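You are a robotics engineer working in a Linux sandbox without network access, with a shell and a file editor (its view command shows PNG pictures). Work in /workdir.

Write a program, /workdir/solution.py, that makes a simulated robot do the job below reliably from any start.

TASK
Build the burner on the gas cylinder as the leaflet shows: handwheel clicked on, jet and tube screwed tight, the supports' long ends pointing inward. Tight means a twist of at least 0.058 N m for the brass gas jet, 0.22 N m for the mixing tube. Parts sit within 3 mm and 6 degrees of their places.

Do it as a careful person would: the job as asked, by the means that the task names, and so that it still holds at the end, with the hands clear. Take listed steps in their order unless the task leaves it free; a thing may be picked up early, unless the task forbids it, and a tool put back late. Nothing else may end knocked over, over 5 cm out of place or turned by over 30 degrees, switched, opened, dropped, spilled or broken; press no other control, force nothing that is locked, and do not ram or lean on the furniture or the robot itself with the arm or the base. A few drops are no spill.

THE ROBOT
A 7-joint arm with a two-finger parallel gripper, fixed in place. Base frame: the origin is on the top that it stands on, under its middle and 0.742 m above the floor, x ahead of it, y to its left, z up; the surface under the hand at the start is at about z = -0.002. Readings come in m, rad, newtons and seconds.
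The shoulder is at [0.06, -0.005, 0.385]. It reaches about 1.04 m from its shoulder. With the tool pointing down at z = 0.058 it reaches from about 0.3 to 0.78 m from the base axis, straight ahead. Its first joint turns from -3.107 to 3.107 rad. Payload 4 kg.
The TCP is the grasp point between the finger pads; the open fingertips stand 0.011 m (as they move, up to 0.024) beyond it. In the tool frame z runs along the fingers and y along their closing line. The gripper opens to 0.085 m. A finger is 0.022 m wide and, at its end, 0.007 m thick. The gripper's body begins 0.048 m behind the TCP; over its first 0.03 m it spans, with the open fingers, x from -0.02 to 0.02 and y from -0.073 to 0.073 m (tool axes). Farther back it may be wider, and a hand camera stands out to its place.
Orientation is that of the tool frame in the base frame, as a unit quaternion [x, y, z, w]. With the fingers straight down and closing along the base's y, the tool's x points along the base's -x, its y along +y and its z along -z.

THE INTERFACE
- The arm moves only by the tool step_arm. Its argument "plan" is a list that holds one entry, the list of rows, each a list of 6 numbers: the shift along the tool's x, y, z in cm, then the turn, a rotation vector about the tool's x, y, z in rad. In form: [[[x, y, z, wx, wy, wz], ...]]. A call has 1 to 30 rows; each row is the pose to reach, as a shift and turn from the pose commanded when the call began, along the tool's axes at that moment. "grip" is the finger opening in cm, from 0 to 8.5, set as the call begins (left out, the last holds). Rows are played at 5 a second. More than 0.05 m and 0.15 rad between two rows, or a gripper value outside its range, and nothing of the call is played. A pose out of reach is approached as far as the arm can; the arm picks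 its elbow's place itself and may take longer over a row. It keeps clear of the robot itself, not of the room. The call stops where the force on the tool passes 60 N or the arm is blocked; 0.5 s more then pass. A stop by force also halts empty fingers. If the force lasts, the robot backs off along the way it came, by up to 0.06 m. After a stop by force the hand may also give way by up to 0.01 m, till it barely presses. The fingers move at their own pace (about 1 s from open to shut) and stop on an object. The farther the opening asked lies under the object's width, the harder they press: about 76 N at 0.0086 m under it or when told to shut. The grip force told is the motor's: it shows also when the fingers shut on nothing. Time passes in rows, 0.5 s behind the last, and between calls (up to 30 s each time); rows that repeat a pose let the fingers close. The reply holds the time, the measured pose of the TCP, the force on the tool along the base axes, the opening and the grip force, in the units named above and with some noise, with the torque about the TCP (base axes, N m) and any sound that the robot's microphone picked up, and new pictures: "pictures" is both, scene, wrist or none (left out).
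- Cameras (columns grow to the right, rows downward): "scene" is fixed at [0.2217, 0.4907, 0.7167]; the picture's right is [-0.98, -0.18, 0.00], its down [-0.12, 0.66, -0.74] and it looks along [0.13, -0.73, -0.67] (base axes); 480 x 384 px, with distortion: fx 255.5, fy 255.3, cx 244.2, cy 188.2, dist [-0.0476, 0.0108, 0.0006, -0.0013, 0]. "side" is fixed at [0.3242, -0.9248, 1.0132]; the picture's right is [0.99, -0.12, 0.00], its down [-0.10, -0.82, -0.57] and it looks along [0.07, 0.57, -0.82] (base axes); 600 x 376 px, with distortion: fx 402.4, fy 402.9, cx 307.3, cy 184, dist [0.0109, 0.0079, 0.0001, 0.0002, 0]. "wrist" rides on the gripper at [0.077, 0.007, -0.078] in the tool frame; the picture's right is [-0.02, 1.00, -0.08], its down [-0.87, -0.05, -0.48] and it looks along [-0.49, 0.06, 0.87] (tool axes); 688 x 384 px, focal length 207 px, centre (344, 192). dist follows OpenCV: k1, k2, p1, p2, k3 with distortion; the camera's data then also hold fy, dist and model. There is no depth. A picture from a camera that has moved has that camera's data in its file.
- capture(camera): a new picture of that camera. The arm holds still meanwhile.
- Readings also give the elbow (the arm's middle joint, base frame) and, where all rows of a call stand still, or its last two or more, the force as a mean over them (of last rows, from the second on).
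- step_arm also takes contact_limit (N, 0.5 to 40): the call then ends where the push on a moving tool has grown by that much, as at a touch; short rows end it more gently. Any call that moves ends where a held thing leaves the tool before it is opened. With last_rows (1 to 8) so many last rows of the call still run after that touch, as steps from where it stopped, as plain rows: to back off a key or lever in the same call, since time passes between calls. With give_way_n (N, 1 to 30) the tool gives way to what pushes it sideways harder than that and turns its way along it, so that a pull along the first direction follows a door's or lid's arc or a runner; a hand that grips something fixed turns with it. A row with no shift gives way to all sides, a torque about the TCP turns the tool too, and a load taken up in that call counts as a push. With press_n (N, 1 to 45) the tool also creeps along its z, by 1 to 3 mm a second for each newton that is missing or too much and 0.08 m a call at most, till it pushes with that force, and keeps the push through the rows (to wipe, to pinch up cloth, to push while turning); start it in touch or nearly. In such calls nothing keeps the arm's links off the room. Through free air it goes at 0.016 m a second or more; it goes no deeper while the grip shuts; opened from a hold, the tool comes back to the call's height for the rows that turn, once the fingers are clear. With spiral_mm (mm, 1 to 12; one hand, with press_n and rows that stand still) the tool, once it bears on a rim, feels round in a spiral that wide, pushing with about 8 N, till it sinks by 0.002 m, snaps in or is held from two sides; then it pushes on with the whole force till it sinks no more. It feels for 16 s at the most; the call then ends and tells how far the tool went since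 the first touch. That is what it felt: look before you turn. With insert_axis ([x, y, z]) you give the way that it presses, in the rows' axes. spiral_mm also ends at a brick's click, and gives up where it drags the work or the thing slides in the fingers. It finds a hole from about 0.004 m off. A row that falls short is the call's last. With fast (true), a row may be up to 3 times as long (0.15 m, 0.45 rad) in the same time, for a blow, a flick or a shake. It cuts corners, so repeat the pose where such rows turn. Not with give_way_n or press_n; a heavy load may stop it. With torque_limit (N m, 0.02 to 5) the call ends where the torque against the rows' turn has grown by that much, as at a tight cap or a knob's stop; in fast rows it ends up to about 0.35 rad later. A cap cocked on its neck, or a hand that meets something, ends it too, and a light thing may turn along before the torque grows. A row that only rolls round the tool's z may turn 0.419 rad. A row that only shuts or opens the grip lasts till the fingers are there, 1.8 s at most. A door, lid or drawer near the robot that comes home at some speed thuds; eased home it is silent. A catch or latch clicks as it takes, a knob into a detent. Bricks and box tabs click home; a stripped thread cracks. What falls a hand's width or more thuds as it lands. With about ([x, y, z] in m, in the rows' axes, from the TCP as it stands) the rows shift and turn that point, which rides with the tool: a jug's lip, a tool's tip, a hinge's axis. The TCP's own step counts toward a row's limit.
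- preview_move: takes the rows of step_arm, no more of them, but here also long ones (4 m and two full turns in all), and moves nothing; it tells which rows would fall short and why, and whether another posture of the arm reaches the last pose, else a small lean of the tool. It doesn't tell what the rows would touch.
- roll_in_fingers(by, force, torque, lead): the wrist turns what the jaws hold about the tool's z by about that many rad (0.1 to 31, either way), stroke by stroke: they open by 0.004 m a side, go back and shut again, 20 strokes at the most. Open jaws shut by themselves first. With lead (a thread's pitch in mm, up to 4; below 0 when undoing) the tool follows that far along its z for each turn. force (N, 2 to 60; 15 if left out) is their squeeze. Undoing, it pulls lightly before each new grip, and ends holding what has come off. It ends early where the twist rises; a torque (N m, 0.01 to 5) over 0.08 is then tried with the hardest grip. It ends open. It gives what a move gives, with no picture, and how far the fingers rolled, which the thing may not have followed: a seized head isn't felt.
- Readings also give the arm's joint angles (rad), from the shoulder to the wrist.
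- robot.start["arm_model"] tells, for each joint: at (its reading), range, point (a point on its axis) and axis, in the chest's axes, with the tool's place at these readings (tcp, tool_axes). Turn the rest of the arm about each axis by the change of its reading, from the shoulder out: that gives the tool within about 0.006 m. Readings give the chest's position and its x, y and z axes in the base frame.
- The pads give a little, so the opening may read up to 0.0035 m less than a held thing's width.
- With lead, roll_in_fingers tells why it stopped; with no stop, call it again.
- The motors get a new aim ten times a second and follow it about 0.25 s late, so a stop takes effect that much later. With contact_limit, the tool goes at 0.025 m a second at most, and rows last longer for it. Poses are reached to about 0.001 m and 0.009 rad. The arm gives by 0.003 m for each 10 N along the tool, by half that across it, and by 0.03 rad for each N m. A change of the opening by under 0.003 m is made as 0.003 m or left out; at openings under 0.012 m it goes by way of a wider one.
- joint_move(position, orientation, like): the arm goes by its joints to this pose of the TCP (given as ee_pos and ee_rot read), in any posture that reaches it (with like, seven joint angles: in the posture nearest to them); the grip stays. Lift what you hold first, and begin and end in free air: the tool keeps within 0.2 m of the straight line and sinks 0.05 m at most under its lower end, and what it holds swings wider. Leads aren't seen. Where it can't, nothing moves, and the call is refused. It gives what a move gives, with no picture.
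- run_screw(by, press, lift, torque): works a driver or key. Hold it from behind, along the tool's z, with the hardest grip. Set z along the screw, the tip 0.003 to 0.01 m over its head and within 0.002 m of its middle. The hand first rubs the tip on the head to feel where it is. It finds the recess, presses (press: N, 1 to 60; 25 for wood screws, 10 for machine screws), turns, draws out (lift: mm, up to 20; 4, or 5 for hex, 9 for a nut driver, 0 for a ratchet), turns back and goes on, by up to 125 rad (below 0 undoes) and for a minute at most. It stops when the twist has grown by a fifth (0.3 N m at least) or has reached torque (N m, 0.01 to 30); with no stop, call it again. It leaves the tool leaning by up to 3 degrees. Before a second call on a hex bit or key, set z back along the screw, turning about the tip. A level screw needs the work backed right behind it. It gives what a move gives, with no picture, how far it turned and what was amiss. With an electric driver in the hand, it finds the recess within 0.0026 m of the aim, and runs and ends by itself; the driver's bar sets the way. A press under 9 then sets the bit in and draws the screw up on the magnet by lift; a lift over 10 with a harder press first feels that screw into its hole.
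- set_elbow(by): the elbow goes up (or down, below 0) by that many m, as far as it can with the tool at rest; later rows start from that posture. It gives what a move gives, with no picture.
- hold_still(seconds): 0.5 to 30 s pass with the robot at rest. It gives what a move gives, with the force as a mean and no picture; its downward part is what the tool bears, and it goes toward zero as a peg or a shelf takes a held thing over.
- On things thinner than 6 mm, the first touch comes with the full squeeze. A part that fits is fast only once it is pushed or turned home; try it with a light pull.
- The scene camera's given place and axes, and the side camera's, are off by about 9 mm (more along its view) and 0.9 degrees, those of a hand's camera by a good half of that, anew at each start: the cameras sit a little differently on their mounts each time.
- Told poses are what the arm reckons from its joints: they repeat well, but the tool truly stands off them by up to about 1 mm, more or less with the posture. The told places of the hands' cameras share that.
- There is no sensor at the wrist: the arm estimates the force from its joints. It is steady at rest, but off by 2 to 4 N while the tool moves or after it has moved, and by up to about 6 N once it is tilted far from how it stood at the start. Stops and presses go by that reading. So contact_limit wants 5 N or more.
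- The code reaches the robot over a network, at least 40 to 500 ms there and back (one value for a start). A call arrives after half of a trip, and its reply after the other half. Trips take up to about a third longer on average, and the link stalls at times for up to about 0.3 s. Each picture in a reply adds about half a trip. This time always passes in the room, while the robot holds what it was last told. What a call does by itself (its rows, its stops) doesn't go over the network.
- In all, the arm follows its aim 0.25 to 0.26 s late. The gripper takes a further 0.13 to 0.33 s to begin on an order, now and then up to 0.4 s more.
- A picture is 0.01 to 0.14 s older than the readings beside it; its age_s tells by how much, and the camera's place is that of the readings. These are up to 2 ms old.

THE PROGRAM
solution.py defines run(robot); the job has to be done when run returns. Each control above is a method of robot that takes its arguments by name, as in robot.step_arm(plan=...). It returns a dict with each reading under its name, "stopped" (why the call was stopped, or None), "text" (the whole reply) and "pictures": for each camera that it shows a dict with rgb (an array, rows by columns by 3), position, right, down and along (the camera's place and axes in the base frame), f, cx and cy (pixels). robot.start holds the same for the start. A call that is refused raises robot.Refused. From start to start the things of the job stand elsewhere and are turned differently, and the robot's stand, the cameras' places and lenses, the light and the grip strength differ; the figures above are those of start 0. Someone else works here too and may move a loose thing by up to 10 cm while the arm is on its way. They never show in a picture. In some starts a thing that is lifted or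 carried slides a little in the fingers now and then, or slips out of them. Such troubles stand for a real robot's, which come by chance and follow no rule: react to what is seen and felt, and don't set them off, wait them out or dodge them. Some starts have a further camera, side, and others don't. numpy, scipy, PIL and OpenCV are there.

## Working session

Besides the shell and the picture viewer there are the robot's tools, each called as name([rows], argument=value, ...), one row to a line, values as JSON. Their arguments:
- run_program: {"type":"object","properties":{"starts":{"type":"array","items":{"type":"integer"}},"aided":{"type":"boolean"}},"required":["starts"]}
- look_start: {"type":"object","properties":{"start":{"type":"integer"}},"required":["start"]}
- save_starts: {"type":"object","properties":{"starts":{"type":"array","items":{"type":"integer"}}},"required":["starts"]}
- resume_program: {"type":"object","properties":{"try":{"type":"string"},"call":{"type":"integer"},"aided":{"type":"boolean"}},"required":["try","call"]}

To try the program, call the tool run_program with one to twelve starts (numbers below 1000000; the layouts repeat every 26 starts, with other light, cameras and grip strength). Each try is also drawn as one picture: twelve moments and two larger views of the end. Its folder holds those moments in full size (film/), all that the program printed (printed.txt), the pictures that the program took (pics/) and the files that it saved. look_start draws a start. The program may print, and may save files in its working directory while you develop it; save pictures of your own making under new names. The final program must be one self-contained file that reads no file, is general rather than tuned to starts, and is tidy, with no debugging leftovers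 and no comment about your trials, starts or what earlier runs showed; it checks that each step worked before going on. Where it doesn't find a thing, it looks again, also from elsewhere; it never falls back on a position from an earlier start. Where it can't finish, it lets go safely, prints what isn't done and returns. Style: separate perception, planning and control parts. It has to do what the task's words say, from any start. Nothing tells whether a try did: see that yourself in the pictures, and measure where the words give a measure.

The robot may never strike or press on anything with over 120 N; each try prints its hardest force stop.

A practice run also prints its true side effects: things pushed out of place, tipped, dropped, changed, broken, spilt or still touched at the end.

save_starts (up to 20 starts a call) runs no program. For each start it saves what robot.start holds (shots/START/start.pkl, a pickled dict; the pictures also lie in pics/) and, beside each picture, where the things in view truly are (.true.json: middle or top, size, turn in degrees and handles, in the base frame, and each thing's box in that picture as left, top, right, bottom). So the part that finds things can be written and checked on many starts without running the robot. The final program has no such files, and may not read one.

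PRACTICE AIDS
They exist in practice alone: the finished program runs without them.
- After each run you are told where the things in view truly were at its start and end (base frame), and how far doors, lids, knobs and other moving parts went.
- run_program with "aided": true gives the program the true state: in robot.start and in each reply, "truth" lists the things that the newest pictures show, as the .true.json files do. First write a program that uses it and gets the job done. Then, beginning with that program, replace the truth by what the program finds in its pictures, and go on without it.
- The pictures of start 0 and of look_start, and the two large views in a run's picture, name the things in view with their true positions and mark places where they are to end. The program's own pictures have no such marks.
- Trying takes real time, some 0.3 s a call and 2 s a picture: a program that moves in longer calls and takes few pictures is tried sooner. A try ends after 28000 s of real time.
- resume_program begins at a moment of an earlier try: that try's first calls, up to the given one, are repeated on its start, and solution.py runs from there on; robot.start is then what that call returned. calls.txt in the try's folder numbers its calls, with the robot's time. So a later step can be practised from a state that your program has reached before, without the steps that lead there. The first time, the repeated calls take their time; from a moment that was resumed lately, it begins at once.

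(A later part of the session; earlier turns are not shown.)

```bash
cd /workdir && grep -h "roll" runs/01[0-6]_start0/printed.txt | cut -c1-420 | awk 'NR%2==1' | head -8;  grep -h "press" runs/01[0-6]_start0/printed.txt | cut -c1-300 | head -8; grep -n -i "wheel" dev/x*.py | cut -c1-300 | head -8
```

```text
## roll time: 191.6 | ee_pos: [0.3835, -0.216, 0.2243] | ee_rot: [-0.264, 0.965, 0.002, -0.007] | contact_force: [0.6, 1.8, 0.1] | mean force: [0.47, 1.83, 0.0] | torque: [-0.38, 0.14, 0.03] | finger_gap: 0.0212 | finger_force: 0.1 | joint angles: [-0.031, 0.525, 0.778, 1.977, -0.476, 0.843, -1.534] | elbow: [0.2751, -0.014, 0.747] | chest position: [0.0, -0.0001, 0.3848] | chest axes: [[1.0, 0.0, 0.0], [0.0, 1.0, 0.
## roll time: 334.4 | ee_pos: [0.3832, -0.2154, 0.2385] | ee_rot: [0.637, 0.771, -0.003, -0.005] | contact_force: [-2.7, 1.6, -0.9] | mean force: [-2.4, 1.46, -0.92] | torque: [-0.16, -0.3, 0.17] | finger_gap: 0.0348 | finger_force: 0.0 | joint angles: [0.262, 0.777, 1.368, 1.972, -0.84, 1.152, -3.061] | elbow: [0.352, 0.0671, 0.681] | chest position: [0.0, -0.0001, 0.3848] | chest axes: [[1.0, 0.0, 0.0], [0.0, 1.0, 
## roll0.07 time: 204.3 | ee_pos: [0.3836, -0.2161, 0.2243] | ee_rot: [-0.194, 0.981, 0.001, -0.006] | contact_force: [-0.3, 0.3, -2.2] | mean force: [-0.09, 0.32, -2.06] | torque: [-0.09, -0.04, 0.12] | finger_gap: 0.0216 | finger_force: 0.0 | joint angles: [-0.007, 0.536, 0.819, 1.979, -0.504, 0.852, -1.649] | elbow: [0.279, -0.0091, 0.744] | chest position: [0.0, -0.0001, 0.3848] | chest axes: [[1.0, 0.0, 0.0], [0
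## roll0.10 time: 228.9 | ee_pos: [0.3844, -0.216, 0.2237] | ee_rot: [-0.041, 0.999, -0.002, -0.007] | contact_force: [1.6, 3.0, -1.5] | mean force: [1.42, 3.21, -1.5] | torque: [-0.48, 0.26, 0.17] | finger_gap: 0.022 | finger_force: 0.0 | joint angles: [0.049, 0.565, 0.904, 1.981, -0.564, 0.878, -1.901] | elbow: [0.2898, 0.003, 0.737] | chest position: [0.0, -0.0001, 0.3848] | chest axes: [[1.0, 0.0, 0.0], [0.0, 1.0
## roll0.16 time: 253.9 | ee_pos: [0.3849, -0.2165, 0.2235] | ee_rot: [0.123, 0.992, 0.0, -0.007] | contact_force: [0.0, 2.2, 0.1] | mean force: [-0.06, 2.19, -0.02] | torque: [-0.34, 0.03, 0.14] | finger_gap: 0.0216 | finger_force: 0.1 | joint angles: [0.091, 0.606, 0.991, 1.976, -0.628, 0.92, -2.162] | elbow: [0.303, 0.0139, 0.728] | chest position: [0.0, -0.0001, 0.3848] | chest axes: [[1.0, 0.0, 0.0], [0.0, 1.0, 
## roll0.25 time: 278.6 | ee_pos: [0.3852, -0.2175, 0.223] | ee_rot: [0.264, 0.965, 0.002, -0.005] | contact_force: [0.3, 0.9, 0.1] | mean force: [0.29, 0.85, 0.08] | torque: [-0.16, 0.01, 0.09] | finger_gap: 0.022 | finger_force: 0.0 | joint angles: [0.122, 0.639, 1.063, 1.977, -0.689, 0.956, -2.382] | elbow: [0.315, 0.0218, 0.7193] | chest position: [0.0, -0.0001, 0.3848] | chest axes: [[1.0, 0.0, 0.0], [0.0, 1.0, 
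## roll0.40 time: 310.4 | ee_pos: [0.3844, -0.2185, 0.2227] | ee_rot: [0.512, 0.859, 0.001, -0.006] | contact_force: [-1.1, 1.6, -2.4] | mean force: [-1.12, 1.77, -2.23] | torque: [-0.18, -0.14, 0.17] | finger_gap: 0.0216 | finger_force: 0.0 | joint angles: [0.183, 0.716, 1.201, 1.979, -0.785, 1.035, -2.822] | elbow: [0.337, 0.042, 0.699] | chest position: [0.0, -0.0001, 0.3848] | chest axes: [[1.0, 0.0, 0.0], [0.0, 
## roll0.22 time: 413.7 | ee_pos: [0.3828, -0.2161, 0.2371] | ee_rot: [0.131, 0.991, 0.0, -0.004] | contact_force: [0.1, -0.5, -3.0] | mean force: [-0.1, -0.64, -2.92] | torque: [0.04, 0.07, 0.09] | finger_gap: 0.0344 | finger_force: 0.0 | joint angles: [0.131, 0.59, 1.052, 1.972, -0.625, 0.956, -2.168] | elbow: [0.298, 0.0229, 0.732] | chest position: [0.0, -0.0001, 0.3848] | chest axes: [[1.0, 0.0, 0.0], [0.0, 1.0,
## press6 time: 103.8 | ee_pos: [0.3673, -0.2273, 0.2168] | ee_rot: [0.845, 0.267, 0.441, -0.144] | contact_force: [0.8, 3.5, 6.5] | mean force: [1.17, 2.74, 3.73] | torque: [0.01, 0.5, 0.29] | finger_gap: 0.0144 | finger_force: 68.9 | joint angles: [-1.332, 0.756, -0.028, 2.063, -1.023, 1.091, 2.78
## press6 time: 219.9 | ee_pos: [0.3575, -0.2727, 0.2203] | ee_rot: [0.976, -0.22, 0.002, -0.007] | contact_force: [-4.2, 2.4, 5.7] | mean force: [-1.6, 2.29, 0.75] | torque: [-0.23, -0.36, 0.13] | finger_gap: 0.0044 | finger_force: 72.2 | joint angles: [-0.752, 0.469, 0.005, 1.923, -0.024, 0.75, 0.
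## press6 time: 254.6 | ee_pos: [0.3713, -0.2242, 0.2333] | ee_rot: [0.842, 0.267, 0.447, -0.139] | contact_force: [4.2, 0.3, 3.8] | mean force: [2.62, 0.32, 1.6] | torque: [-0.08, 0.61, 0.48] | finger_gap: 0.0228 | finger_force: 76.1 | joint angles: [-1.319, 0.717, -0.017, 2.075, -1.037, 1.117, 2.7
## press6 time: 442.2 | ee_pos: [0.3837, -0.2161, 0.2555] | ee_rot: [0.946, 0.325, 0.001, 0.001] | contact_force: [-4.2, 2.1, 6.2] | mean force: [-3.17, 1.98, 2.78] | torque: [-0.23, 0.11, 0.19] | finger_gap: 0.0548 | finger_force: 68.1 | joint angles: [-0.581, 0.377, 0.016, 1.929, -0.01, 0.831, 1.2
## press25 time: 445.0 | ee_pos: [0.3838, -0.2161, 0.2553] | ee_rot: [0.945, 0.326, 0.002, -0.001] | contact_force: [-8.5, 4.8, 22.9] | mean force: [-7.78, 4.49, 22.54] | torque: [-0.24, 0.26, 0.26] | finger_gap: 0.0544 | finger_force: 67.7 | joint angles: [-0.583, 0.38, 0.014, 1.927, -0.012, 0.834,
## press2 time: 447.6 | ee_pos: [0.3838, -0.2161, 0.2553] | ee_rot: [0.946, 0.325, 0.001, -0.001] | contact_force: [-3.0, 2.9, 0.2] | mean force: [-3.17, 1.9, 2.45] | torque: [-0.2, 0.16, 0.18] | finger_gap: 0.0544 | finger_force: 67.0 | joint angles: [-0.583, 0.38, 0.016, 1.925, -0.01, 0.836, 1.265
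## press6 time: 483.8 | ee_pos: [0.3836, -0.2169, 0.2717] | ee_rot: [0.906, -0.423, 0.004, 0.003] | contact_force: [-1.2, 2.0, 5.7] | mean force: [-0.6, 1.87, 3.25] | torque: [-0.12, 0.18, 0.17] | finger_gap: 0.056 | finger_force: 74.1 | joint angles: [-0.593, 0.349, -0.002, 1.908, 0.005, 0.878, -0.
## press25 time: 486.5 | ee_pos: [0.3837, -0.2169, 0.2717] | ee_rot: [0.906, -0.423, 0.005, 0.002] | contact_force: [-5.3, 5.0, 22.8] | mean force: [-5.26, 4.69, 22.47] | torque: [-0.09, 0.31, 0.15] | finger_gap: 0.056 | finger_force: 74.3 | joint angles: [-0.592, 0.349, 0.0, 1.909, 0.005, 0.874, -0
dev/x1.py:8:    # wheel
dev/x1.py:10:    a.jm(up(G,.25)); grip(5.5); a.go(G); grip(2.0); say('wheel grip'); a.snap('w'); a.go(up(G,.25)); a.snap('w')
```

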